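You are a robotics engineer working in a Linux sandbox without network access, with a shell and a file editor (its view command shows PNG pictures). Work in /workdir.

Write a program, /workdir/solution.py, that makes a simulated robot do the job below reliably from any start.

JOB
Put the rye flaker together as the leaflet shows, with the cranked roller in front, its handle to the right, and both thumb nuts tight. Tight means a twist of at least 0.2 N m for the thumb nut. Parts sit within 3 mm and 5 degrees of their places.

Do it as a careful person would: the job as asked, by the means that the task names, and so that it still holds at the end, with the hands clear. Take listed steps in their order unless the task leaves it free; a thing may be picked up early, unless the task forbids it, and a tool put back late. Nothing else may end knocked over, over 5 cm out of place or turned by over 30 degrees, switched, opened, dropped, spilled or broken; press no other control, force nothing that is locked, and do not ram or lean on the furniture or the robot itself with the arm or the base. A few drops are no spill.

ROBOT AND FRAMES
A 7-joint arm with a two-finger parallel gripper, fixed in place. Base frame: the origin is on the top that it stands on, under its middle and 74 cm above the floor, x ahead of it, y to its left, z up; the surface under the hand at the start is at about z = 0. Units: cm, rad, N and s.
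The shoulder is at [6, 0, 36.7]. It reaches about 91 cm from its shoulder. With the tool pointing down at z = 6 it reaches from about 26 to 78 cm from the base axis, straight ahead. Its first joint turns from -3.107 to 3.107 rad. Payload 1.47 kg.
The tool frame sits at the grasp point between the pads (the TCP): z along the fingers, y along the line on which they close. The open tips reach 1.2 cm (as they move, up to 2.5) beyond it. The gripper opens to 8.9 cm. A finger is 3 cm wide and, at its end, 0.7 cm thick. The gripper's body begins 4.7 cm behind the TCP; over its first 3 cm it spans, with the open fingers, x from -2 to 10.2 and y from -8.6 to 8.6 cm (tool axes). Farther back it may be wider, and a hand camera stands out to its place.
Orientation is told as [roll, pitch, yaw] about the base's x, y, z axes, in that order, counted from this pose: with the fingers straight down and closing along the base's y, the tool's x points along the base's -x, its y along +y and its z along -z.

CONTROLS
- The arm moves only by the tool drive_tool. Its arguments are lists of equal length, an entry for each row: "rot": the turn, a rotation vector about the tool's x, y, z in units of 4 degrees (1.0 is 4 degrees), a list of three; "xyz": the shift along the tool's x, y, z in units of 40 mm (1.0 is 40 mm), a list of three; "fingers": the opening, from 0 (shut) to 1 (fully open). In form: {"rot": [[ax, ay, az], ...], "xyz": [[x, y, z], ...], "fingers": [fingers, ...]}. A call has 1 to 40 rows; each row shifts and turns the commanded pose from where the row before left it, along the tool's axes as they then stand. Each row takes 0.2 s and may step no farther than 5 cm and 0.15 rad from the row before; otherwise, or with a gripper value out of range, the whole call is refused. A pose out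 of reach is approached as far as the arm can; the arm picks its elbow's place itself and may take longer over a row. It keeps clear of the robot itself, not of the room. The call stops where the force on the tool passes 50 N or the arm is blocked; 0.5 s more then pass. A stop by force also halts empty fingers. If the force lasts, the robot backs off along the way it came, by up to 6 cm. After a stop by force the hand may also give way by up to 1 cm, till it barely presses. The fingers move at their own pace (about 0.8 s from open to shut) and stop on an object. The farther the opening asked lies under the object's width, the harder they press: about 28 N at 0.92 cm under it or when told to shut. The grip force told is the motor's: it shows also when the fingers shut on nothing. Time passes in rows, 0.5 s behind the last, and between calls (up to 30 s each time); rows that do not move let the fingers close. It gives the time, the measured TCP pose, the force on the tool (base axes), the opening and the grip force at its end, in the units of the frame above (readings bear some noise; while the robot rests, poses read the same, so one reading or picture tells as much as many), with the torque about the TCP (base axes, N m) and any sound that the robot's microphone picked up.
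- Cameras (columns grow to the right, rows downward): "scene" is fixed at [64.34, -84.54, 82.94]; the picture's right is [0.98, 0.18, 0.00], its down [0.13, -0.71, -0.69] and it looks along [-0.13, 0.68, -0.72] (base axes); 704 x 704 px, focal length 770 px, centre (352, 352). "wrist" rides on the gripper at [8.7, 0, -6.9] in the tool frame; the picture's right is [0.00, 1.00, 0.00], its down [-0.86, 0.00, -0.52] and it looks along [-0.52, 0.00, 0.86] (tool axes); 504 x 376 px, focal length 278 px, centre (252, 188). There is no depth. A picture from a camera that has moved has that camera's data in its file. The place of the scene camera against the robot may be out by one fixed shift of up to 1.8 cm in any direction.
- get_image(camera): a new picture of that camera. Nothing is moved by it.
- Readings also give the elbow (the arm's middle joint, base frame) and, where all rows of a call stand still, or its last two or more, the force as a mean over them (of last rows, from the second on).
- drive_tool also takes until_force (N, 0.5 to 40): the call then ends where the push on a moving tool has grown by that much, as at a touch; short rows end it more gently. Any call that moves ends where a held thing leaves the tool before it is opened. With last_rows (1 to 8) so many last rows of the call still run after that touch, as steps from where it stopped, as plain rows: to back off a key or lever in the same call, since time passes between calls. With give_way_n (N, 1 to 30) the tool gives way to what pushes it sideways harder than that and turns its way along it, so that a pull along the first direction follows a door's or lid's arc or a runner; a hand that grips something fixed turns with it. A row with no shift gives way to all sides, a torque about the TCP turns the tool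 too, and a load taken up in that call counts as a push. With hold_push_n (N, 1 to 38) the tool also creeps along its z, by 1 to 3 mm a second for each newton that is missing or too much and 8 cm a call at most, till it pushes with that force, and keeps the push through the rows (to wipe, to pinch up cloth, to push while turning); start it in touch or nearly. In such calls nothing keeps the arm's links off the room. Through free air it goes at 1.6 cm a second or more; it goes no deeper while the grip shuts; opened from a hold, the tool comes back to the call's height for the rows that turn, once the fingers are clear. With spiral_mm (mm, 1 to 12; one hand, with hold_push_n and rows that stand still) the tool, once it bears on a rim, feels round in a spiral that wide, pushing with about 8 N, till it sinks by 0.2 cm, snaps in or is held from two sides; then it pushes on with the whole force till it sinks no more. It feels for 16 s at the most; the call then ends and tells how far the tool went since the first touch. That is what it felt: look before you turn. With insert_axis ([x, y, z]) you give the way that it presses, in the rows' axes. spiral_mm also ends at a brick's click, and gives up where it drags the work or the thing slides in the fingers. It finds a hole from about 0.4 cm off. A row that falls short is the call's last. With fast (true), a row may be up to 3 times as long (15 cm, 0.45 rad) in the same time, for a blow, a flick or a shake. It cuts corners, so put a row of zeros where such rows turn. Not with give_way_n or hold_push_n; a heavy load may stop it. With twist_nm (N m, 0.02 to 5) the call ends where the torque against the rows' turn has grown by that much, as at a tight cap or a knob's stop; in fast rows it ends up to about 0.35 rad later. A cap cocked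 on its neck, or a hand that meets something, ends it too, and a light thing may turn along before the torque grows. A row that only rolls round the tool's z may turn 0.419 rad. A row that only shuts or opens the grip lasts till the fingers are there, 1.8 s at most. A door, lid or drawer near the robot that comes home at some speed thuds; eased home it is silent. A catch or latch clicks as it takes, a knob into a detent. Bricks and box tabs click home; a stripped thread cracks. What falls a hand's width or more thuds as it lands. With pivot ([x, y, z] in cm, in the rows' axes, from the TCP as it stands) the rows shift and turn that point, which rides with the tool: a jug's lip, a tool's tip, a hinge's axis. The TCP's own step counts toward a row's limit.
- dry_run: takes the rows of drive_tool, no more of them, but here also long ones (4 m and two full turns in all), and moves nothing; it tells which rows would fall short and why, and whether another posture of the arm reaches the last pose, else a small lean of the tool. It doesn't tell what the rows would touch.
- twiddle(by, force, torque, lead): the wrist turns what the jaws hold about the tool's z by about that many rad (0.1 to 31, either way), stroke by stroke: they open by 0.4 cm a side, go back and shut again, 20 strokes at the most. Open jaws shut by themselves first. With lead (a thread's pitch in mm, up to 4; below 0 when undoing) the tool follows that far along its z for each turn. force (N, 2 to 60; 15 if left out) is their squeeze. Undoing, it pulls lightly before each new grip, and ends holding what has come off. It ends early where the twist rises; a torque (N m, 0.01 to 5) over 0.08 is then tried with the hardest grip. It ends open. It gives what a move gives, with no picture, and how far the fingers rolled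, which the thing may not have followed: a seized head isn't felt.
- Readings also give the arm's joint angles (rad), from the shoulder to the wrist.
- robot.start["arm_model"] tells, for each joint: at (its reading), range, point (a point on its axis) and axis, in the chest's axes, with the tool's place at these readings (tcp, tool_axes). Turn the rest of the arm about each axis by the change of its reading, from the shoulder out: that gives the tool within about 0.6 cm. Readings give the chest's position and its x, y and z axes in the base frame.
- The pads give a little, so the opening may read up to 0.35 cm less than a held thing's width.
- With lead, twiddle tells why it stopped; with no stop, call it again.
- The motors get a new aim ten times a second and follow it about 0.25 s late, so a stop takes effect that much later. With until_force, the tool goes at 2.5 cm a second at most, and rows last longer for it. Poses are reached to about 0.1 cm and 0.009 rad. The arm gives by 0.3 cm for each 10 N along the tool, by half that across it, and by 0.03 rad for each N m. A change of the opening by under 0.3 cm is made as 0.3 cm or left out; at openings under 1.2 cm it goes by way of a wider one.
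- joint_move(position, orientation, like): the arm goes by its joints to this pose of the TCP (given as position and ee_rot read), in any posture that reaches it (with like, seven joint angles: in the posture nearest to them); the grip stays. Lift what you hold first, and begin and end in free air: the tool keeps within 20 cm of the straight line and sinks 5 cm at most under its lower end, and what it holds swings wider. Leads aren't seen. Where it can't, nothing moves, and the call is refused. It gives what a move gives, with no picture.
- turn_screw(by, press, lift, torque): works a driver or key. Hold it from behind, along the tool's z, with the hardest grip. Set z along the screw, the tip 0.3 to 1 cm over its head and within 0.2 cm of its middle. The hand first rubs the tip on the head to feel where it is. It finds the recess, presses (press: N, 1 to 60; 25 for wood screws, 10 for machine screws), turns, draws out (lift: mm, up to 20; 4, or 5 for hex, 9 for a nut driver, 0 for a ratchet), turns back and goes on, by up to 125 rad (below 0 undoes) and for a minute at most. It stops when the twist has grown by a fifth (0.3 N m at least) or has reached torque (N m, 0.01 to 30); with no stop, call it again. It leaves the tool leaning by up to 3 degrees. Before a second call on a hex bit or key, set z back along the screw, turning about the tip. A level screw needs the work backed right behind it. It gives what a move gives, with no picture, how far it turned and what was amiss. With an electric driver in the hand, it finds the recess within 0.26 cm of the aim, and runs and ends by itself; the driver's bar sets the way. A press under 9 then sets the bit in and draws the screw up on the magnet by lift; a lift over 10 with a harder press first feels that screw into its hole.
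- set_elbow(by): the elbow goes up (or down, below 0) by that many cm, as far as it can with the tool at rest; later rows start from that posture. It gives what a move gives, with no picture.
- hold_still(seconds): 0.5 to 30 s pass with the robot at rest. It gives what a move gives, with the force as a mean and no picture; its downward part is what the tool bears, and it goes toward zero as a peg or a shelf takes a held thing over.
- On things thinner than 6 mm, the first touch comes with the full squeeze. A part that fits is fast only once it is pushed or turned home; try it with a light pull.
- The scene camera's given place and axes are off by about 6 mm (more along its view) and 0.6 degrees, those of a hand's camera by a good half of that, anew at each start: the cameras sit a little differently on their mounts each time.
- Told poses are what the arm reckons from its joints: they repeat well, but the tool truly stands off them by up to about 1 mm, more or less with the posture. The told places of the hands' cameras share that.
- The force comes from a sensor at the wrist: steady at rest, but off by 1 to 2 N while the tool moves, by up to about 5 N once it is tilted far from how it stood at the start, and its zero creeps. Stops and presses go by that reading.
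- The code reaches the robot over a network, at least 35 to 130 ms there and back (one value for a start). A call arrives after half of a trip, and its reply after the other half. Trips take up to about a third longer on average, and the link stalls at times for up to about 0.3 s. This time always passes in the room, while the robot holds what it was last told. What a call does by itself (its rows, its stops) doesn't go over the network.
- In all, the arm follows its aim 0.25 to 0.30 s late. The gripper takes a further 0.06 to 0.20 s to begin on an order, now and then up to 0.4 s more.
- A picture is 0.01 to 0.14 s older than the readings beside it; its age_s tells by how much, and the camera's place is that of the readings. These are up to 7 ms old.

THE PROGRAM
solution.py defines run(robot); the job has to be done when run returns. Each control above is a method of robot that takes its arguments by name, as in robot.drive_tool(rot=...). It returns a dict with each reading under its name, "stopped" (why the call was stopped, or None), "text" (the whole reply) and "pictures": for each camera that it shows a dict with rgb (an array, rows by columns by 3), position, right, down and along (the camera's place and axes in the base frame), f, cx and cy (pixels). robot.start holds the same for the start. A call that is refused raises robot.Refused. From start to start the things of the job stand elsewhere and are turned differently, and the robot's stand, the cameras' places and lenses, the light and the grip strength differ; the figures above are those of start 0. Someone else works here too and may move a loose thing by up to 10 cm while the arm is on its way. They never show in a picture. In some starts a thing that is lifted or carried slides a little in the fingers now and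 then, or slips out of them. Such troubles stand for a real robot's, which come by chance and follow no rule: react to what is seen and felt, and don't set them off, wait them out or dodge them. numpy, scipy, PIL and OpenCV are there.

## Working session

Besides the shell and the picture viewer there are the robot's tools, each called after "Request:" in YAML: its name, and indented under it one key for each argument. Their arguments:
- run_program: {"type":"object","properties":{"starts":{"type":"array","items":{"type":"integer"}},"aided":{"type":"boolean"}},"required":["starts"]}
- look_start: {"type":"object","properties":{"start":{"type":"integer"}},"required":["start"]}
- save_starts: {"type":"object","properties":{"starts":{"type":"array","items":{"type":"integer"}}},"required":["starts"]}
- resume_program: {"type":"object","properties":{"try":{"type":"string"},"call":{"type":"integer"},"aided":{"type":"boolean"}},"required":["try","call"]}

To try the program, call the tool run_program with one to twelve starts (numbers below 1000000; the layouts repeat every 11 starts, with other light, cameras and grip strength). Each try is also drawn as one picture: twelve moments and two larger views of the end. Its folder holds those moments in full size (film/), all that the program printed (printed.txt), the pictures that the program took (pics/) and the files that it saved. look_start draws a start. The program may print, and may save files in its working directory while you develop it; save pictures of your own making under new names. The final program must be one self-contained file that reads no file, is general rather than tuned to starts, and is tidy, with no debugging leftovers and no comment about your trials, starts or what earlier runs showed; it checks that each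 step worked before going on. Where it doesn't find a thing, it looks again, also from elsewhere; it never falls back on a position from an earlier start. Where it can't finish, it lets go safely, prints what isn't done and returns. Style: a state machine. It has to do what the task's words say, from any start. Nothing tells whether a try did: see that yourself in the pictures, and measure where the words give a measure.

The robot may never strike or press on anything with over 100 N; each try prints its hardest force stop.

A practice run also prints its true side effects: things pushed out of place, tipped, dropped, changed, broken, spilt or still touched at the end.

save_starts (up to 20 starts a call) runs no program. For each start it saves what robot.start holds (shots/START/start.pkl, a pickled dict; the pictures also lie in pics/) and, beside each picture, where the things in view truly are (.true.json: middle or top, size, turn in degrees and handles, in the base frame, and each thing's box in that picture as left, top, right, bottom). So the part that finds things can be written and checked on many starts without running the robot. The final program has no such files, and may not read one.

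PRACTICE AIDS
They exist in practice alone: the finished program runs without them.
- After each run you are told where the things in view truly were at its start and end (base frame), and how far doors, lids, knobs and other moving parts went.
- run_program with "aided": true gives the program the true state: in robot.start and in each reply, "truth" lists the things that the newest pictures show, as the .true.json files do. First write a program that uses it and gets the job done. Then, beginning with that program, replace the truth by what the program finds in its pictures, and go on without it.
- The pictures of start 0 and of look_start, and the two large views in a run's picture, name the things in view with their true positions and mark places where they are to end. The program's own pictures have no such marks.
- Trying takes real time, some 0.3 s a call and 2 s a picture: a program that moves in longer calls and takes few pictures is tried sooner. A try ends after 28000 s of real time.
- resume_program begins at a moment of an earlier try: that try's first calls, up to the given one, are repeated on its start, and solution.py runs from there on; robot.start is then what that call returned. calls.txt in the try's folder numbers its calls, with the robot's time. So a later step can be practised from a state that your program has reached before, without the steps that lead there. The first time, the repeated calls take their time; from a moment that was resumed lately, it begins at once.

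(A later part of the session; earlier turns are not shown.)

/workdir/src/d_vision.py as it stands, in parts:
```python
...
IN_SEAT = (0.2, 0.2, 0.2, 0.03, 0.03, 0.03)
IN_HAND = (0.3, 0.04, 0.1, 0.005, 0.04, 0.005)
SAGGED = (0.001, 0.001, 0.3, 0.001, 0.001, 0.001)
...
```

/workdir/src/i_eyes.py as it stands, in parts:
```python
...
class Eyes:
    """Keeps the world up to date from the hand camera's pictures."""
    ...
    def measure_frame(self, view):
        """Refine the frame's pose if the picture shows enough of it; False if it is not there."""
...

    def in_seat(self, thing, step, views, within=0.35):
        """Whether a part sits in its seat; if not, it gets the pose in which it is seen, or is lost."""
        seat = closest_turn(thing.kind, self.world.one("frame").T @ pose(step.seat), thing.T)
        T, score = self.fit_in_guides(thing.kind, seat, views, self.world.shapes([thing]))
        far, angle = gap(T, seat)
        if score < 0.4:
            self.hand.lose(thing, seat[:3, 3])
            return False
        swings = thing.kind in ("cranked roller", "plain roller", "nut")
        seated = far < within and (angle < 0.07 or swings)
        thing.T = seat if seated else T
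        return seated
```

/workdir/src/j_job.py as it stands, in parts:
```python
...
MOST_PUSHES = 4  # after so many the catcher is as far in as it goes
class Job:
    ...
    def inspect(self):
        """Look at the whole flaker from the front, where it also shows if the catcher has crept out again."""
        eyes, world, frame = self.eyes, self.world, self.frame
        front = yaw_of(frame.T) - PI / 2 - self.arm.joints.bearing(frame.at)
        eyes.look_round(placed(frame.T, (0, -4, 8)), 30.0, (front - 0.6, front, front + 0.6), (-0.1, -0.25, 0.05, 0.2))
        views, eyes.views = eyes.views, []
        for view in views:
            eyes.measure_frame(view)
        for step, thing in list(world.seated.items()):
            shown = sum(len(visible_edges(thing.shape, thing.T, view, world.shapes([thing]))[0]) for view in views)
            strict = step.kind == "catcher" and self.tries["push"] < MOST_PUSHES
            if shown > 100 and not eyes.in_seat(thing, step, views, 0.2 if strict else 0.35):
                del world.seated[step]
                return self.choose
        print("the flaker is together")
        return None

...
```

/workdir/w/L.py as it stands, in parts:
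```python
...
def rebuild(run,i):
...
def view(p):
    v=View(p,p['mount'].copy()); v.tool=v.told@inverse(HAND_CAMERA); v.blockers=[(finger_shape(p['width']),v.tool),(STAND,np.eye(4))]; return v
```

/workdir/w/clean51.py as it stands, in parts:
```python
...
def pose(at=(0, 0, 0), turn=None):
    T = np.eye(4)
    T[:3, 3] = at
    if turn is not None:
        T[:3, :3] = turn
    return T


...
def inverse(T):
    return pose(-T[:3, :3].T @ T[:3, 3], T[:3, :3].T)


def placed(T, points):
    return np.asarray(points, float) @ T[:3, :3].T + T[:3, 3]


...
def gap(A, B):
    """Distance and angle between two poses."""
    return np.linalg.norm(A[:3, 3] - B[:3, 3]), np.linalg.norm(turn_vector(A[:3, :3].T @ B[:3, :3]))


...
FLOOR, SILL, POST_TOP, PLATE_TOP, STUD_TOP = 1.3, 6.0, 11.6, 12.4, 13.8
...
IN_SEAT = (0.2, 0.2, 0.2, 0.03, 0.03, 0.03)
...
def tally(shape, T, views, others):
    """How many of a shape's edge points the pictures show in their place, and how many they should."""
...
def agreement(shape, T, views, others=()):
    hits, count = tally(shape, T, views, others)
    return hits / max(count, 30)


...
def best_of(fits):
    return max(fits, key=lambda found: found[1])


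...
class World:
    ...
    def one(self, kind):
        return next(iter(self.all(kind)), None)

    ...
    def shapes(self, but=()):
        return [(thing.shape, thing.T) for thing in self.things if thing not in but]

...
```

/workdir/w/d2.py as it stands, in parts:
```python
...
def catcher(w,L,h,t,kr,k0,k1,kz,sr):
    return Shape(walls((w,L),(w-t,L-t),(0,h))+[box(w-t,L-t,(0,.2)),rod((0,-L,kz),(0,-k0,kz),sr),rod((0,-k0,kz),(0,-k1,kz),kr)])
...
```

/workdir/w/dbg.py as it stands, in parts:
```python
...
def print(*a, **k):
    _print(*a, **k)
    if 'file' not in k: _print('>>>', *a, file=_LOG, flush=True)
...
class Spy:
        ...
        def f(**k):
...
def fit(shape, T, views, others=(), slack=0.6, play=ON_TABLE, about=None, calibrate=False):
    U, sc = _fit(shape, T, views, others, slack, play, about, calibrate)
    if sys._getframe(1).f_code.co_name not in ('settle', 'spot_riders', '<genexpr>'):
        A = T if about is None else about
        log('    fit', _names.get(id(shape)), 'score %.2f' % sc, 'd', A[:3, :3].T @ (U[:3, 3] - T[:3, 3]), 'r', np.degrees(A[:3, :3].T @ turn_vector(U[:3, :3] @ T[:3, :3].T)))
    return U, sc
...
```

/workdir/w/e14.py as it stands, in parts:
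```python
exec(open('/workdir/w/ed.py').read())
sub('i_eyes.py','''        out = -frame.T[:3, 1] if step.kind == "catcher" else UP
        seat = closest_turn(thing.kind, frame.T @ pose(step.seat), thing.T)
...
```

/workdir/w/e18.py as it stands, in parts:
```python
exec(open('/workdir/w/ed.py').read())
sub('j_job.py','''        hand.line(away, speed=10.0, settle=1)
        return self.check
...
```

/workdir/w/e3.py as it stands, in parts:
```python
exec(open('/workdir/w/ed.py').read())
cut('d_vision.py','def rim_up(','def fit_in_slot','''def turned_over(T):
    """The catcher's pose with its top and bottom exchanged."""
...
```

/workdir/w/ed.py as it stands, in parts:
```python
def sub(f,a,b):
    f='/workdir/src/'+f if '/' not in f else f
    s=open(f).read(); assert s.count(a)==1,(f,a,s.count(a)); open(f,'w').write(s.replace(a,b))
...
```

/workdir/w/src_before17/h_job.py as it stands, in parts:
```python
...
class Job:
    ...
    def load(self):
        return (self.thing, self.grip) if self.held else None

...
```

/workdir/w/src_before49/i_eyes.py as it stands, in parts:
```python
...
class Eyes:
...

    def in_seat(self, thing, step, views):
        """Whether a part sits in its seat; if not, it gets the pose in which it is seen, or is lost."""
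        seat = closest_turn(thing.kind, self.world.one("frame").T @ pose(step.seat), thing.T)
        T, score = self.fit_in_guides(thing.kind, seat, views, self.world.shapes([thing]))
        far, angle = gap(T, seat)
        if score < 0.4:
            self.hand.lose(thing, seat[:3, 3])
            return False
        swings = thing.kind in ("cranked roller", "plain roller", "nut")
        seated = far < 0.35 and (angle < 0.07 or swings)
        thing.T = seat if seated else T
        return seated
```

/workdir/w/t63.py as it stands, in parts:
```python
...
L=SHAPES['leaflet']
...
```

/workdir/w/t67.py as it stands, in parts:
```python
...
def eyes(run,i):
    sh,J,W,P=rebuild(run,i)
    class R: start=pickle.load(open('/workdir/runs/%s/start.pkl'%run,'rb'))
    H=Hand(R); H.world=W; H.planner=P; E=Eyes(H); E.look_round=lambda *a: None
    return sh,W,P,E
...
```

```bash
cd /workdir && cat src/a_head.py src/c_parts.py; cat w/L.py w/ed.py w/dbg.py
```

```text
"""Put the rye flaker together as its leaflet shows.

Lengths are in cm, angles in rad, forces in N. A pose is a 4 x 4 matrix in the base frame.
The parts are found by their colours and measured by fitting their edges in the hand camera's
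pictures. A state machine (class Job) takes them through the leaflet's steps.
"""
import collections
import contextlib
import copy
import functools
import heapq
import itertools

import cv2
import numpy as np
from scipy import ndimage
from scipy.spatial import ConvexHull
from scipy.spatial.transform import Rotation

PI = np.pi
UP = np.array([0.0, 0.0, 1.0])


# ---------------------------------------------------------------- the things of the job
# The frame's axes: origin on the table between its cheeks, x to its right, -y to its front.

SIDES = (-1, 1)
FLOOR, SILL, POST_TOP, PLATE_TOP, STUD_TOP = 1.3, 6.0, 11.6, 12.4, 13.8
STUD = np.array([4.5, 5.1])
THREAD_START = 0.56  # how high over its seat a nut meets the thread
NUT_PITCH = 0.8  # mm
TIGHT, MOST_TWIST = 0.22, 0.32  # N m


def frame_shape():
    solids = [box(6.0, (-11.5, 7.0), (0, FLOOR)), box(3.6, (5.5, 6.0), (FLOOR, 3.95))]
    posts = (SILL, POST_TOP)
    for a in SIDES:
        rail = [(a * 2.87, -5.1), (a * 3.3, -6.0), (a * 3.6, -6.0), (a * 3.6, 5.5), (a * 2.87, 5.5)]
        solids += [box((a * 3.6, a * 5.2), 6.0, (FLOOR, SILL)),
                   loft([p + (FLOOR,) for p in rail], [p + (2.45,) for p in rail]),
                   rod((*(a * STUD), POST_TOP), (*(a * STUD), STUD_TOP), 0.24)]
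        for b in SIDES:
            solids += [box((a * 3.6, a * 4.05), (b * 3.6, b * 4.0), posts),
                       box((a * 4.75, a * 5.2), (b * 3.6, b * 4.0), posts),
                       box((a * 4.0, a * 5.2), (b * 4.0, b * 6.0), posts),
                       box((a * 3.6, a * 4.0), (b * 4.0, b * 4.75), posts),
                       box((a * 3.6, a * 4.0), (b * 5.25, b * 6.0), posts)]
    return Shape(solids)


def catcher_shape():
    """Its edges are rounded: only its foot, its knob and the outline of its rim show sharply."""
    sides = [((s * 2.69, -4.9), (s * 2.69, 4.9)) for s in SIDES] + [((-2.2, s * 5.39), (2.2, s * 5.39)) for s in SIDES]
    soft = [rod((*a, 3.29), (*b, 3.29), 0.11) for a, b in sides] + walls((2.78, 5.48), (2.6, 5.3), (0.3, 3.29))
    foot = Solid(box(2.69, 5.39, (0, 0.3)).corners, [np.array([(*a, 0), (*b, 0)]) for a, b in sides])
    knob = [rod((0, -5.5, 1.8), (0, -6.5, 1.8), 0.47), rod((0, -6.5, 1.8), (0, -7.45, 1.8), 0.87)]
    return Shape([Solid(solid.corners, tube=solid.tube) for solid in soft] + [foot] + knob)


def tongues(height):
    return [box(0.3, (s * 3.55, s * 3.95), (0, height)) for s in SIDES]


def bearing_shape():
    horns = [box(0.8, (s * 2.6, s * 3.55), (2.0, 3.0)) for s in SIDES]
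    return Shape([box(0.8, 3.55, (0, 2.0)), box(0.8, 1.5, (2.0, 3.0))] + horns + tongues(3.0), step=0.15)


def roller_shape(cranked):
    solids = [rod((-r, 0, 0), (r, 0, 0), radius) for r, radius in ((1.5, 2.0), (3.5, 0.8))]
    solids.append(rod((-5.6, 0, 0), (6.8 if cranked else 5.6, 0, 0), 0.5))
    if cranked:
        solids += [box((6.8, 7.2), 0.72, (-6.55, 0.7)), rod((7.2, 0, -5.85), (11.5, 0, -5.85), 0.85)]
    return Shape(solids, step=0.2)


def plate_shape():
    holes = [((*(s * STUD), 0.8), UP, 0.33) for s in SIDES]
    return Shape(walls((5.4, 6.2), (1.2, 1.9), (0, 0.8)) + walls((1.95, 2.65), (1.6, 2.3), (0.8, 2.2)), holes)


def hopper_shape():
    flare = loft(oblong(span(1.5), span(2.2), 1.7), oblong(span(2.77), span(4.57), 4.95))
    return Shape([box(1.5, 2.2, (0, 1.7)), flare] + walls((2.77, 4.57), (2.67, 4.47), (4.95, 7.2)))


def rest_shape():
    solids = [box(5.6, 6.2, (0, 0.7))] + [box((s * 3.8, s * 5.0), 5.5, (0.7, 7.25)) for s in SIDES]
    for s, k, j in itertools.product(SIDES, repeat=3):
        solids.append(box((s * 3.8, s * 5.0), (k * 3.85 + j * 0.58, k * 3.85 + j * 1.2), (7.25, 7.95)))
    return Shape(solids)


def holder_shape():
    rails = [box(5.0, (k * 2.75 + j * 0.27, k * 2.75 + j * 1.07), (0.5, 2.1)) for k in SIDES for j in SIDES]
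    return Shape([box(5.0, 4.5, (0, 0.5))] + rails)


def leaflet_shape():
    """A leaning sheet on a foot; the origin is the middle of its lower edge and it faces -y.

    Only its lower edges count: they show against the table, the upper ones against a pale wall.
    """
    side = [(0, 0), (19.3, 0), (15.1, 26.5)]
    corners = [(s * 21.0, y, z) for s in SIDES for y, z in side]
    rim = np.array([(-21.0, 5.7, 10.0), (-21.0, 0, 0), (21.0, 0, 0), (21.0, 5.7, 10.0)])
    return Shape([Solid(corners, zip(rim, rim[1:]))], step=0.5)


SHAPES = {
    "frame": frame_shape(),
    "catcher": catcher_shape(),
    "bearing": bearing_shape(),
    "cranked roller": roller_shape(True),
    "plain roller": roller_shape(False),
    "keeper": Shape([box(0.8, 3.55, (0, 2.5))] + tongues(2.5), step=0.15),
    "panel": Shape([box(3.95, 0.2, (0, 5.6))], step=0.15),
    "plate": plate_shape(),
    "nut": Shape([rod((0, 0, 0.4), (0, 0, 1.6), 1.3), rod((0, 0, 0), (0, 0, 0.4), 0.75)],
                 [((0, 0, z), UP, 0.36) for z in (0, 1.6)], step=0.1),
    "hopper": hopper_shape(),
    "rest": rest_shape(),
    "holder": holder_shape(),
    "leaflet": leaflet_shape(),
}

COLOURS = {"frame": "wood", "rest": "wood", "holder": "wood", "leaflet": "pale", "catcher": "pale",
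           "bearing": "bronze", "cranked roller": "pale", "plain roller": "pale", "keeper": "black",
           "panel": "green", "plate": "pale", "nut": "bronze", "hopper": "copper"}

# A spot of another colour that tells which way round a thing is.
MARKS = {"catcher": ("blue", (0, -7.0, 1.8)), "cranked roller": ("red", (9.4, 0, -5.85))}

# In how many turns about its z a thing looks the same.
TURNS = dict.fromkeys(SHAPES, 2) | {"frame": 1, "leaflet": 1, "catcher": 1, "cranked roller": 1, "nut": 12}

# What a carrier holds at the start, and its slots.
CARRIED = {"rest": (("cranked roller", "plain roller"), [(0, s * 3.85, 7.8) for s in SIDES]),
           "holder": (("panel", "panel"), [(0, s * 2.75, 0.5) for s in SIDES])}
CARRIER = {kind: carrier for carrier, (kinds, _) in CARRIED.items() for kind in kinds}

# The other ways in which a part may come to lie: turned about its x or y by so many degrees, and
# how many times it has to be taken and turned from there till it is upright.
TIPPED = {"catcher": [(0, -90, 1), (1, 90, 2), (1, -90, 2), (1, 180, 2)],
          "bearing": [(1, 90, 1), (1, 180, 2)], "keeper": [(1, 90, 1)], "panel": [(0, 90, 1)],
          "cranked roller": [(0, 78.7, 1), (0, -78.7, 1)], "nut": [(1, 38, 1), (1, 90, 1), (1, 180, 2)],
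          "hopper": [(1, 75.6, 1), (0, 64.4, 1), (0, 180, 2)]}


def resting(kind, turn):
    """The pose of a thing that rests on the table with this turn, its middle over the origin."""
    x, y, _ = placed(turn, SHAPES[kind].middle)
    return shifted(turn, (-x, -y, -placed(turn, SHAPES[kind].corners)[:, 2].min()))


def ranked_lies(kind):
    return [(turns, resting(kind, spin(axis, np.radians(angle))))
            for axis, angle, turns in [(0, 0, 0)] + TIPPED.get(kind, [])]


def lies(kind):
    """The ways in which a thing can lie on the bare table."""
    return [lie for _, lie in ranked_lies(kind)[kind in ("cranked roller", "panel"):]]


def better_lies(kind, T):
    """The lies that are nearer to upright than the pose T is, and after them the one that it has."""
    if CARRIER.get(kind) == "rest":
        return [resting(kind, roll_of(kind, T))]
    ranked = ranked_lies(kind)
    ranked += [(turns, lie @ spin(2, PI)) for turns, lie in ranked if TURNS[kind] > 1 and abs(lie[2, 2]) < 0.9]
    rank, own = max(ranked, key=lambda way: way[1][2, :3] @ T[2, :3])
    return [lie for turns, lie in ranked if turns < rank] + [own]


def roll_of(kind, T):
    """How far a roller is turned about its axle: it is gripped and seated with its crank as it is."""
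    return spin(0, np.arctan2(T[2, 1], T[2, 2]) * (CARRIER.get(kind) == "rest"))


def right_way_up(kind, T):
    """Of the poses in which a thing looks as at T, the most upright."""
    if kind == "plain roller":
        return T @ inverse(roll_of(kind, T))
    if kind in ("keeper", "panel") and T[2, 2] < 0:
        return T @ pose(2 * SHAPES[kind].middle) @ spin(0, PI)
    return T


# The leaflet's steps in their order: a part, its seat in the frame's axes, and how high over
# the seat it first meets its guides.
Step = collections.namedtuple("Step", "kind seat entry")
STEPS = ([Step("catcher", (0, 0, FLOOR), 1.2)]
         + [Step("bearing", (s * 4.4, 0, SILL), 5.6) for s in SIDES]
         + [Step("cranked roller", (0, -2.05, 8.5), 1.4), Step("plain roller", (0, 2.05, 8.5), 1.4)]
         + [Step("keeper", (s * 4.4, 0, 9.0), 2.6) for s in SIDES]
         + [Step("panel", (0, s * 5.0, SILL), 5.6) for s in SIDES]
         + [Step("plate", (0, 0, POST_TOP), 2.2)]
         + [Step("nut", (*(s * STUD), PLATE_TOP), 1.4) for s in SIDES]
         + [Step("hopper", (0, 0, PLATE_TOP), 1.4)])

# Ways to pinch a part, in its own axes: the line on which the fingers close, the point between the
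# pads, the width there, the lowest height for the tips on the upright part, how far the tips reach
# past the point, and how much less this way is liked.
Pinch = collections.namedtuple("Pinch", "closing point width low past cost", defaults=(1.2, 0.0))
ALONG_X, ALONG_Y, ALONG_Z = np.eye(3)
DRUM_ENDS = Pinch(ALONG_X, (0, 0, 0), 3.0, -9, past=-1.0, cost=0.3)
DRUM = Pinch(ALONG_Y, (0, 0, 0), 4.0, -1.4, past=1.4)
PINCHES = {
    "catcher": [Pinch(ALONG_X, (0, y, 1.7), 5.6, 0.7, cost=0.1 * abs(y + 2)) for y in (-3.8, -2, 0, 2, 3.8)]
    + [Pinch(ALONG_Y, (x, y, 2.4), width, 1.2, past=0.9, cost=2)
       for x in (-0.5, 0, 0.5) for y, width in ((5.4, 0.2), (-6.4, 2.2))]
    + [Pinch(ALONG_X, (s * 2.7, y, 2.2), 0.2, 1.0, cost=2) for s in SIDES for y in (-2, 0, 2)]
    + [Pinch(ALONG_Y, (x, s * 5.4, 2.9), 0.2, 1.2, past=0.5, cost=4) for s in SIDES for x in (-1.1, -0.7, 0.7, 1.1)]
    + [Pinch(ALONG_X, (s * 2.7, y, 2.9), 0.2, 1.2, past=0.5, cost=4) for s in SIDES for y in (-3.8, -3.3, 3.3, 3.8)]
    + [Pinch(ALONG_Z, (s * 2.3, y, 1.7), 3.4, 0, cost=1) for s in SIDES for y in (-3.5, -1.5, 0.5)],
    "bearing": [Pinch(ALONG_X, (0, y, 1.5), 1.6, 0.8, cost=abs(y)) for y in (0, -1.5, 1.5)]
    + [Pinch(ALONG_Y, (0, 0, 1.5), 7.9, 0.4, cost=2), Pinch(ALONG_Z, (0, 0, 1.5), 3.0, 0, cost=1)],
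    "cranked roller": [DRUM, DRUM_ENDS],
    "plain roller": [DRUM, DRUM_ENDS],
    "keeper": [Pinch(ALONG_X, (0, y, 1.25), 1.6, 0.7, cost=abs(y)) for y in (0, -1.5, 1.5)]
    + [Pinch(ALONG_Y, (0, 0, 1.25), 7.9, 0.3, cost=2)]
    + [Pinch(ALONG_Z, (0, y, 1.25), 2.5, 0, cost=1 + 0.3 * abs(y)) for y in (0, -2, 2)],
    "panel": [Pinch(ALONG_Y, (x, 0, 4.9), 0.4, 4.05, cost=abs(x)) for x in (0, -1.5, 1.5)]
    + [Pinch(ALONG_X, (0, 0, 3.6), 7.9, 2.6, cost=2)]
    + [Pinch(ALONG_Z, (x, 0, 2.8), 5.6, 0, cost=1 + 0.3 * abs(x)) for x in (0, -2, 2)],
    "plate": [Pinch(ALONG_X, (0, 0, 1.5), 3.9, 1.0), Pinch(ALONG_Y, (0, 0, 1.5), 5.3, 1.0, cost=0.1)],
    "nut": [Pinch(placed(spin(2, k * PI / 6), ALONG_X), (0, 0, 1.0), 2.6, 0.35) for k in range(6)],
    "hopper": [Pinch(ALONG_X, (0, y, 5.9), 5.54, 4.7, cost=0.5 * abs(y)) for y in (0, -2, 2)]
    + [Pinch(ALONG_Y, (0, s * 4.52, 6.3), 0.1, 5.3, cost=2) for s in SIDES]
    + [Pinch(ALONG_Y, (x, s * 4.52, 6.5), 0.1, 5.3, past=0.0, cost=3) for s in SIDES for x in (-1.2, -0.7, 0.7, 1.2)]
    + [Pinch(ALONG_X, (s * 2.72, y, 6.3), 0.1, 5.3, cost=2) for s in SIDES for y in (-2, 0, 2)]
    + [Pinch(ALONG_Y, (0, 0, 0.1), 4.4, 0, cost=3), Pinch(ALONG_X, (0, 0, 0.1), 3.0, 0, cost=3)],
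}


@functools.lru_cache(maxsize=None)
def odd_pinches(kind):
    """The usual pinches, and others all over a part wherever two of its faces lie opposite."""
    shape, found = SHAPES[kind], list(PINCHES[kind])
    for normal in np.unique(np.round(shape.planes[:, :3], 4), axis=0):
        near, far = (eye + shape.crossing(eye, shape.filling)[:, None] * (shape.filling - eye)
                     for eye in (1000 * normal, -1000 * normal))
        square = np.minimum(shape.distance(near + 0.1 * normal), shape.distance(far - 0.1 * normal)) > 0.097
        found += [Pinch(normal, (a + b) / 2, (a - b) @ normal, 0) for a, b in zip(near[square], far[square])]
    return [pinch for pinch in found if pinch.width < 8]


# ---------------------------------------------------------------- the robot's own shapes

FULL_OPEN = 8.88
FINGERS_DOWN = pose(turn=np.diag([-1.0, 1.0, -1.0]))
HAND_CAMERA = pose((8.66, 0, -6.91), np.array([[0, -0.856, -0.517], [1, 0, 0], [0, -0.517, 0.856]]))
STAND = Shape([box((-14.0, 13.7), (-13.0, 22.0), (6.5, 10.0)), rod((0, 0, 0), (0, 0, 6.5), 11.2),
               rod((6, 0, 10), (6, 0, 42), 6.5)], step=0.8)


def tip_reach(width):
    """How far the finger tips stand beyond the TCP at this opening."""
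    return np.sqrt(5.5 ** 2 - (width / 2 - 0.85) ** 2) - 3.0


def slab(half_x, outline):
    return loft([(-half_x, y, z) for y, z in outline], [(half_x, y, z) for y, z in outline])


def body_shape():
    """The hand without its fingers, with the camera on its bracket."""
    camera = [(7.3, -7.9), (9.6, -6.6), (10.9, -8.7), (8.7, -10.1)]
    bracket = [(3.3, -12.3), (3.3, -11.0), (8.0, -8.3), (8.5, -9.5)]
    solids = [loft(oblong(span(2.4), span(5.0), -4.7), oblong(span(3.8), span(5.0), -15.0)),
              box((-5.6, -2.9), 1.5, (-12.0, -8.3))]
    for half_y, outline in ((1.3, camera), (0.6, bracket)):
        solids.append(loft([(x, -half_y, z) for x, z in outline], [(x, half_y, z) for x, z in outline]))
    return Shape(solids, step=0.8)


BODY = body_shape()


@functools.lru_cache(maxsize=None)
def fingers_at(width):
    h, e = width / 2, tip_reach(width)
    knuckle = [(h + 0.5, e - 4.2), (h + 1.7, e - 4.1), (h + 5.1, e - 6.6), (h + 4.3, e - 8.8), (h + 0.5, e - 5.2)]
    link = [(h + 0.5, e - 4.2), (h + 1.6, e - 5.0), (2.6, -6.8), (1.4, -6.4)]
    solids = []
    for s in SIDES:
        solids += [box(1.55, (s * h, s * (h + 0.75)), (e - 4.2, e)),
                   box(0.95, (s * (h + 0.75), s * (h + 1.4)), (e - 4.2, e - 1.0)),
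                   slab(1.3, [(s * y, z) for y, z in knuckle]),
                   slab(1.4, [(s * y, z) for y, z in link])]
    return Shape(solids, step=0.45)


def finger_shape(width):
    return fingers_at(round(float(np.clip(width, 0.1, FULL_OPEN)), 1))


def tool_pose(at, yaw, pitch=0.0, roll=0.0):
    """Fingers down, turned by yaw; a pitch above 0 swings them toward the side of the camera."""
    return pose(at) @ spin(2, yaw) @ spin(0, roll) @ spin(1, pitch) @ FINGERS_DOWN
import os; os.environ['OPENBLAS_NUM_THREADS']='1'
import sys,glob,pickle,json,time; sys.path.insert(0,'/workdir/w')
from vw import load, mont
for f in sorted(glob.glob(os.environ.get('SRC','/workdir/src')+'/[a-z]_*.py')): exec(compile(open(f).read(),f,'exec'))
np.set_printoptions(precision=2,suppress=True,linewidth=170)
exec('def draw'+open('/workdir/w/dims.py').read().split('def draw')[1].split('def fitdims')[0])
def start(s): return pickle.load(open(f'/workdir/shots/{s}/start.pkl','rb'))
KIND={'flaker frame':'frame','enamel catcher':'catcher','bronze bearing':'bearing','black keeper':'keeper','green panel':'panel','cranked roller':'cranked roller','plain roller':'plain roller','top plate':'plate','copper hopper':'hopper','thumb nut':'nut','panel holder':'holder','roller rest':'rest','leaflet':'leaflet'}
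def true_pose(t):
    k=KIND.get(t['name']); 
    if k is None: return None,None
    c=np.array(t['centre'],float); T=upright(c[0],c[1],np.radians(t['yaw']),t['foot_top_z'][0])
    if k=='frame': T=T@pose((0,2.25,0))
    if k=='catcher': T=T@pose((0,1,0))
    if k=='leaflet': T=T@pose((0,-9.65,0))
    if 'roller' in k: T[:3,3]=t['handles'][0]
    return k,T
def truths(shots):
    d={}
    for p in shots:
        for t in p['truth'] or []: d[(t['name'],tuple(np.round(np.array(t['centre'])/2)))]=t
    return [true_pose(t) for t in d.values() if t['name'] in KIND]
def topview(items,F,ext=28,k=10,label=''):
    im=np.full((2*ext*k,2*ext*k,3),255,np.uint8); B=inverse(F)
    for g in range(-25,26,5):
        c=int((ext+g)*k); cv2.line(im,(c,0),(c,2*ext*k),(225,225,225)); cv2.line(im,(0,c),(2*ext*k,c),(225,225,225))
    for shape,T in items:
        for so in shape.solids:
            P=placed(B@T,so.corners)[:,:2]*(1,-1)
            cv2.polylines(im,[cv2.convexHull(((P+ext)*k).astype(np.int32))],True,(150,60,0),1)
    r=placed(B,(6,0,0))[:2]*(1,-1); cv2.line(im,(ext*k,ext*k),tuple(((r+ext)*k).astype(int)),(0,0,255))
    cv2.putText(im,label,(5,20),0,.7,(0,0,0),2); return im
def rebuild(run,i):
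    sh=load(run+'/'); p=sh[i]; st=pickle.load(open('/workdir/runs/%s/start.pkl'%run,'rb')); J=Joints(st); W=World(J); P=Planner(W)
    W.add_table(View(st['pictures']['scene']))
    for o in sh:
        if o['state'] in ('survey','gather','find'): W.add_table(View(o))
    W.things=[Thing(k,T) for k,T in p['things']]
    if W.one('leaflet'): W.square_walls()
    F=W.one('frame')
    for t in W.things:
        for c in W.things:
            if c.kind in CARRIED and t.kind in CARRIED[c.kind][0] and np.linalg.norm((t.at-c.at)[:2])<5: t.carrier=c
        if F and t is not F and any(s.kind==t.kind and np.linalg.norm(placed(F.T,s.seat)-t.at)<.5 for s in STEPS): t.carrier=F
    for s in STEPS:
        for t in W.things:
            if F and s.kind==t.kind and np.linalg.norm(placed(F.T,s.seat)-t.at)<.5: W.seated[s]=t
    return sh,J,W,P
def view(p):
    v=View(p,p['mount'].copy()); v.tool=v.told@inverse(HAND_CAMERA); v.blockers=[(finger_shape(p['width']),v.tool),(STAND,np.eye(4))]; return v
def sub(f,a,b):
    f='/workdir/src/'+f if '/' not in f else f
    s=open(f).read(); assert s.count(a)==1,(f,a,s.count(a)); open(f,'w').write(s.replace(a,b))
def cut(f,a,b,new):
    f='/workdir/src/'+f if '/' not in f else f
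    s=open(f).read(); i=s.index(a); j=s.index(b,i) if b else len(s); open(f,'w').write(s[:i]+new+s[j:])
import pickle, time, sys
np.set_printoptions(precision=2, suppress=True, linewidth=200)
_LOG = open('log.txt', 'w')
def log(*a): print(*a, file=_LOG, flush=True)
_print = print
def print(*a, **k):
    _print(*a, **k)
    if 'file' not in k: _print('>>>', *a, file=_LOG, flush=True)
_shots = []
class Spy:
    def __init__(s, r): s.r = r; s.start = r.start; s.Refused = r.Refused; s.n = 0; s.job = None
    def __getattr__(s, name):
        def f(**k):
            try: o = getattr(s.r, name)(**k)
            except s.r.Refused as e:
                s.n += 1; log(s.n, name, 'REFUSED', e); raise
            s.n += 1
            if name == 'get_image':
                p = dict(o['pictures'][k['camera']]); j = s.job
                p.update(tag='%d %s' % (s.n, j.state), cam=k['camera'], truth=o.get('truth'), width=j.arm.width, n=s.n, state=j.state, mount=j.hand.mount.copy() if j.step else j.hand.mount,
                         things=[(t.kind, t.T.copy()) for t in j.world.things], held=j.hand.load and (j.thing.kind, j.grip.hold.copy()), held_index=j.hand.load and j.world.things.index(j.thing))
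                _shots.append(p); log(s.n, 'picture', len(_shots) - 1)
            elif 'position' in o:
                opt = {a: b for a, b in k.items() if a not in ('rot', 'xyz', 'fingers', 'position', 'orientation', 'like', 'insert_axis')}
                log(s.n, name[:5], len(k.get('xyz', [])), opt or '', 't', o['time'], np.array(o['position']), 'F', np.array(o['ft_force']), 'w', o['width'], o['grasp_force'],
                    'q', np.round(o['joint angles'], 1) if name in ('joint_move', 'set_elbow') else '', (o['stopped'] or '')[:90], {a: b for a, b in o.items() if a not in KEYS and 'stopped' not in a} or '')
                if name == 'twiddle' or 'spiral_mm' in k: log('   TEXT', o['text'].split('chest axes')[-1].split('\n', 1)[-1].replace('\n', ' | '), o['ft_torque'])
            return o
        return f
KEYS = ('stopped', 'text', 'time', 'position', 'ee_rot', 'ft_force', 'ft_torque', 'width', 'grasp_force', 'joint angles', 'elbow', 'chest position', 'chest axes', 'pictures', 'truth', 'mean force', "joints allow a turn about the tool's z of")
def _wrap(name):
    f = getattr(Job, name)
    def g(self):
        self.state = name; t0 = time.process_time()
        log('==', name, self.step and self.step.kind, self.thing and self.thing.kind)
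        try: return f(self)
        finally:
            if time.process_time() - t0 > 3: log('   cpu', round(time.process_time() - t0, 1))
            if name == 'find': log('   ', ' | '.join('%s %s %d' % (t.kind, t.at[:2], np.degrees(yaw_of(t.T))) for t in self.world.things), 'missing', self.world.missing())
            if name == 'plan' and self.grip: log('    grip tilt %d w %.1f cost %.2f park %s at %s' % (np.degrees(np.arccos(min(1, -self.grip.tool(self.thing.T)[2, 2]))), self.grip.width, self.grip.cost, self.parking, self.thing.at))
            if name == 'calibrate': log('    mount', self.hand.mount[:3, 3], np.degrees(turn_vector(self.hand.mount[:3, :3])))
    setattr(Job, name, g)
for _n in STATES if 'STATES' in globals() else 'rise survey calibrate plan drag reach take park carry align insert slide push screw check recover back_out find inspect give_up'.split():
    if hasattr(Job, _n): _wrap(_n)
_fit = fit
_names = {id(v): k for k, v in SHAPES.items()}
def fit(shape, T, views, others=(), slack=0.6, play=ON_TABLE, about=None, calibrate=False):
    U, sc = _fit(shape, T, views, others, slack, play, about, calibrate)
    if sys._getframe(1).f_code.co_name not in ('settle', 'spot_riders', '<genexpr>'):
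        A = T if about is None else about
        log('    fit', _names.get(id(shape)), 'score %.2f' % sc, 'd', A[:3, :3].T @ (U[:3, 3] - T[:3, 3]), 'r', np.degrees(A[:3, :3].T @ turn_vector(U[:3, :3] @ T[:3, :3].T)))
    return U, sc
_among = Search.among
def among(self, cells, ways):
    T, sc = _among(self, cells, ways); log('    among', self.kind, '%.2f' % sc, T[:3, 3], 'up %.2f' % T[2, 2]); return T, sc
Search.among = among
_measure = Eyes.measure
def measure(self, thing, view):
    T = thing.T; ok = _measure(self, thing, view); log('    measure', thing.kind, ok, thing.at - T[:3, 3], round(np.degrees(gap(T, thing.T)[1]), 1), err(thing)); return ok
Eyes.measure = measure
_in_seat = Eyes.in_seat
def in_seat(self, thing, step, views, *a):
    ok = _in_seat(self, thing, step, views, *a); log('    in_seat', thing.kind, ok, err(thing)); return ok
_fig = Eyes.fit_in_guides
def fit_in_guides(self, kind, seat, views, others):
    T, sc = _fig(self, kind, seat, views, others); log('    guides', kind, '%.2f' % sc, (inverse(seat) @ T)[:3, 3], len(views)); return T, sc
Eyes.fit_in_guides = fit_in_guides
Eyes.in_seat = in_seat
KIND={'flaker frame':'frame','enamel catcher':'catcher','bronze bearing':'bearing','black keeper':'keeper','green panel':'panel','cranked roller':'cranked roller','plain roller':'plain roller','top plate':'plate','copper hopper':'hopper','thumb nut':'nut','panel holder':'holder','roller rest':'rest','leaflet':'leaflet'}
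def err(thing):
    if not _shots or not _shots[-1]['truth']: return ''
    c = [t for t in _shots[-1]['truth'] if KIND.get(t['name']) == thing.kind]
    if not c: return ''
    mid = placed(thing.T, thing.shape.middle)
    t = min(c, key=lambda t: np.linalg.norm(mid - t['centre']))
    n = TURNS[thing.kind]
    return 'ERR %s %.1f tilt %.1f/%s' % (thing.T[:3, :3].T @ (mid - t['centre']), np.degrees(wrap((yaw_of(thing.T) - np.radians(t['yaw'])) * n) / n), np.degrees(np.arccos(min(1, thing.T[2, 2]))), t['tilt'])
_mh = Hand.follow_slide
def follow_slide(self, view):
    r = _mh(self, view); log('    hold', 'SLID' if r else '', err(self.load[0])); return r
Hand.follow_slide = follow_slide
_mf = Eyes.measure_frame
def measure_frame(self, view):
    r = _mf(self, view); F = self.world.one('frame'); log('    frame', r, F.at, round(np.degrees(yaw_of(F.T)), 2), err(F)); return r
Eyes.measure_frame = measure_frame
def run(robot):
    spy = Spy(robot); job = spy.job = Job(spy); job.state = ''
    try: job.run()
    finally:
        pickle.dump(_shots, open('shots.pkl', 'wb'))
        pickle.dump({k: v for k, v in robot.start.items()}, open('start.pkl', 'wb'))
```

```bash
cd /workdir && ls runs | tail -30 && cat > w/t95.py <<'EOF'
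exec(open('/workdir/w/L.py').read())
import types
run=sys.argv[1]; sh=load(run+'/')
groups=[[i] for i,p in enumerate(sh) if p['state'] in ('push',) or p['state']=='check' and sh[i-1]['state']=='push']
ins=[i for i,p in enumerate(sh) if p['state']=='inspect']; groups+=[ins[k:k+3] for k in range(0,len(ins),3)]
for g in groups:
    _,J,W,P=rebuild(run,g[0]); eyes=Eyes(types.SimpleNamespace(world=W)); views=[view(sh[i]) for i in g]; c=W.one('catcher')
    for v in views: eyes.measure_frame(v)
    seat=W.one('frame').T@pose((0,0,FLOOR)); others=W.shapes([c]); S=c.shape
    print(g,sh[g[0]]['state'],'eye',placed(inverse(seat),views[0].eye).round(),'n',tally(S,seat,views,others)[1])
    print('   agree',' '.join('%.1f:%.2f'%(y,agreement(S,seat@pose((0,y,0)),views,others)) for y in np.arange(-.9,.55,.1)))
    for name,play,step in (('seat',IN_SEAT,0.6),('rails',(0.1,1.0,0.03,0.002,0.002,0.02),0.6),('rails.3',(0.1,1.0,0.03,0.002,0.002,0.02),0.3)):
      out=[]
      for d in (-.15,0,.15,.25,.3,.4,.6):
        s2=seat@pose((0,d,0))
        fits=[fit(S,s2@pose((0,-far,0)),views,others,0.3,play,about=s2@pose((0,-far,0))) for far in np.arange(0,4,step)]
        T,sc=best_of((T, score + 0.08 * (gap(T, s2)[0] < 0.25)) for T, score in fits)
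        out.append('%.2f->%.2f(%.2f)'%(d,(inverse(seat)@T)[1,3],sc))
      print('   ',name,*out)
EOF
python3 w/t95.py 055_start124
```

```text
048_start93
048_start99
049_start108
049_start109
049_start110
049_start111
049_start112
049_start113
049_start114
049_start115
049_start116
049_start117
049_start118
050_start113
051_start113
051_start119
051_start120
051_start121
051_start122
051_start123
051_start124
051_start125
051_start126
051_start127
051_start128
051_start129
052_start124
053_start124
054_start124
055_start124
[3] push eye [  0. -20.  14.] n 66
   agree -0.9:0.18 -0.8:0.16 -0.7:0.23 -0.6:0.36 -0.5:0.22 -0.4:0.45 -0.3:0.61 -0.2:0.61 -0.1:0.48 -0.0:0.43 0.1:0.31 0.2:0.23 0.3:0.26 0.4:0.22 0.5:0.20
    seat -0.15->-0.14(0.81) 0.00->-0.02(0.84) 0.15->0.11(0.89) 0.25->0.19(0.92) 0.30->0.23(0.93) 0.40->-0.18(0.73) 0.60->-0.02(0.76)
    rails -0.15->-0.26(0.80) 0.00->-0.27(0.72) 0.15->-0.26(0.72) 0.25->-0.26(0.72) 0.30->-0.26(0.72) 0.40->-0.26(0.72) 0.60->-0.27(0.72)
    rails.3 -0.15->-0.26(0.80) 0.00->-0.26(0.72) 0.15->-0.26(0.72) 0.25->-0.26(0.72) 0.30->-0.26(0.72) 0.40->-0.27(0.72) 0.60->-0.26(0.72)
[4] check eye [  0. -22.  15.] n 90
   agree -0.9:0.34 -0.8:0.34 -0.7:0.32 -0.6:0.34 -0.5:0.35 -0.4:0.34 -0.3:0.43 -0.2:0.47 -0.1:0.46 -0.0:0.46 0.1:0.64 0.2:0.71 0.3:0.72 0.4:0.62 0.5:0.46
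    seat -0.15->-0.11(0.83) 0.00->0.05(0.80) 0.15->0.17(0.80) 0.25->0.25(0.79) 0.30->0.31(0.80) 0.40->0.39(0.82) 0.60->0.55(0.82)
    rails -0.15->0.21(0.71) 0.00->0.22(0.79) 0.15->0.22(0.80) 0.25->0.27(0.81) 0.30->0.27(0.80) 0.40->0.27(0.81) 0.60->0.27(0.73)
    rails.3 -0.15->0.22(0.72) 0.00->0.21(0.80) 0.15->0.22(0.80) 0.25->0.27(0.81) 0.30->0.27(0.80) 0.40->0.27(0.81) 0.60->0.27(0.73)
[0, 1, 2] inspect eye [ -8. -18.  33.] n 254
   agree -0.9:0.44 -0.8:0.44 -0.7:0.43 -0.6:0.40 -0.5:0.60 -0.4:0.68 -0.3:0.65 -0.2:0.60 -0.1:0.49 -0.0:0.42 0.1:0.25 0.2:0.25 0.3:0.32 0.4:0.33 0.5:0.30
    seat -0.15->-0.27(0.68) 0.00->-0.52(0.72) 0.15->-0.44(0.69) 0.25->-0.42(0.69) 0.30->-0.41(0.68) 0.40->-0.37(0.68) 0.60->-0.52(0.72)
    rails -0.15->-0.19(0.66) 0.00->-0.37(0.68) 0.15->-0.37(0.68) 0.25->-0.37(0.68) 0.30->-0.37(0.69) 0.40->-0.36(0.69) 0.60->-0.37(0.68)
    rails.3 -0.15->-0.37(0.76) 0.00->-0.37(0.69) 0.15->-0.37(0.68) 0.25->-0.37(0.68) 0.30->-0.37(0.69) 0.40->-0.36(0.69) 0.60->-0.37(0.69)
[5, 6, 7] inspect eye [ -8. -17.  33.] n 253
   agree -0.9:0.35 -0.8:0.38 -0.7:0.40 -0.6:0.43 -0.5:0.41 -0.4:0.44 -0.3:0.43 -0.2:0.44 -0.1:0.68 -0.0:0.67 0.1:0.62 0.2:0.53 0.3:0.48 0.4:0.36 0.5:0.25
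    seat -0.15->-0.08(0.78) 0.00->-0.05(0.77) 0.15->-0.02(0.77) 0.25->0.04(0.75) 0.30->-0.11(0.72) 0.40->-0.09(0.70) 0.60->-0.05(0.69)
    rails -0.15->-0.01(0.77) 0.00->-0.01(0.77) 0.15->-0.00(0.77) 0.25->0.04(0.75) 0.30->0.09(0.74) 0.40->-0.01(0.69) 0.60->-0.01(0.69)
    rails.3 -0.15->-0.01(0.77) 0.00->-0.01(0.77) 0.15->-0.00(0.77) 0.25->0.04(0.75) 0.30->0.09(0.74) 0.40->-0.01(0.69) 0.60->-0.01(0.69)
```

```bash
cd /workdir && cp -r src w/src_before56 && python3 - <<'EOF'
exec(open('w/ed.py').read())
sub('d_vision.py','IN_HAND = (','ON_RAILS = (0.1, 1.0, 0.03, 0.002, 0.002, 0.02)\nIN_HAND = (')
sub('i_eyes.py','def in_seat(self, thing, step, views, within=0.35):','def in_seat(self, thing, step, views):')
sub('i_eyes.py','seated = far < within and','seated = far < 0.35 and')
s=open('src/i_eyes.py').read().rstrip('\n')+'''

    def crept_out(self, catcher, views):
        """Whether the seated catcher has slid a little way out along its rails; if so, it gets that pose."""
        seat, others = catcher.T, self.world.shapes([catcher])
        starts = [seat @ pose((0, -far, 0)) for far in (0, 0.3, 0.6)]
        T, score = best_of(fit(catcher.shape, start, views, others, 0.3, ON_RAILS, seat) for start in starts)
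        crept = score > 0.4 and placed(inverse(seat), T[:3, 3])[1] < -0.2
        catcher.T = T if crept else seat
        return crept
'''
open('src/i_eyes.py','w').write(s)
sub('j_job.py','''            strict = step.kind == "catcher" and self.tries["push"] < MOST_PUSHES
            if shown > 100 and not eyes.in_seat(thing, step, views, 0.2 if strict else 0.35):
                del world.seated[step]
                return self.choose
''','''            pushable = step.kind == "catcher" and self.tries["push"] < MOST_PUSHES
            if shown > 100 and (not eyes.in_seat(thing, step, views) or pushable and eyes.crept_out(thing, views)):
                del world.seated[step]
                return self.choose
''')
EOF
cat > w/t96.py <<'EOF'
exec(open('/workdir/w/L.py').read())
import types
run=sys.argv[1]; sh=load(run+'/')
ins=[i for i,p in enumerate(sh) if p['state']=='inspect']
for g in [ins[k:k+3] for k in range(0,len(ins),3)]:
    _,J,W,P=rebuild(run,g[0]); eyes=Eyes(types.SimpleNamespace(world=W)); views=[view(sh[i]) for i in g]; c=W.one('catcher')
    for v in views: eyes.measure_frame(v)
    seat=W.one('frame').T@pose((0,0,FLOOR)); c.T=seat
    print(g,eyes.crept_out(c,views),placed(inverse(seat),c.at))
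EOF
python3 w/t96.py 055_start124; awk 'length>120' src/*.py; python3 build.py && python3 -m pyflakes solution.py 2>&1 | head; tail -5 solution.py; grep -c "" solution.py
```

```text
[0, 1, 2] True [-0.03 -0.37  0.  ]
[5, 6, 7] False [0. 0. 0.]
python3.13: No module named pyflakes
        return None


def run(robot):
    Job(robot).run()
2610
```

```bash
cd /workdir && cat > w/unused.py <<'EOF'
import ast,re,collections
s=open('/workdir/solution.py').read(); t=ast.parse(s)
words=collections.Counter(re.findall(r'[A-Za-z_]\w*',s))
names=set()
for n in ast.walk(t):
    if isinstance(n,(ast.FunctionDef,ast.ClassDef)): names.add(n.name)
    if isinstance(n,ast.Name) and isinstance(n.ctx,ast.Store): names.add(n.id)
    if isinstance(n,ast.Attribute) and isinstance(n.ctx,ast.Store): names.add(n.attr)
    if isinstance(n,ast.arg): names.add(n.arg)
    if isinstance(n,(ast.Import,ast.ImportFrom)):
        for a in n.names: names.add((a.asname or a.name).split('.')[0])
print([n for n in names if words[n]<2])
for f in ast.walk(t):
    if isinstance(f,ast.FunctionDef):
        st={n.id for n in ast.walk(f) if isinstance(n,ast.Name) and isinstance(n.ctx,ast.Store)}|{a.arg for a in f.args.args}
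        ld={n.id for n in ast.walk(f) if isinstance(n,ast.Name) and isinstance(n.ctx,ast.Load)}
        u=st-ld-{'_','self'}
        if u: print(f.name,u)
EOF
python3 w/unused.py; grep -n "open(\|pickle\|truth" solution.py; cp solution.py w/clean56.py
```

```text
[]
```

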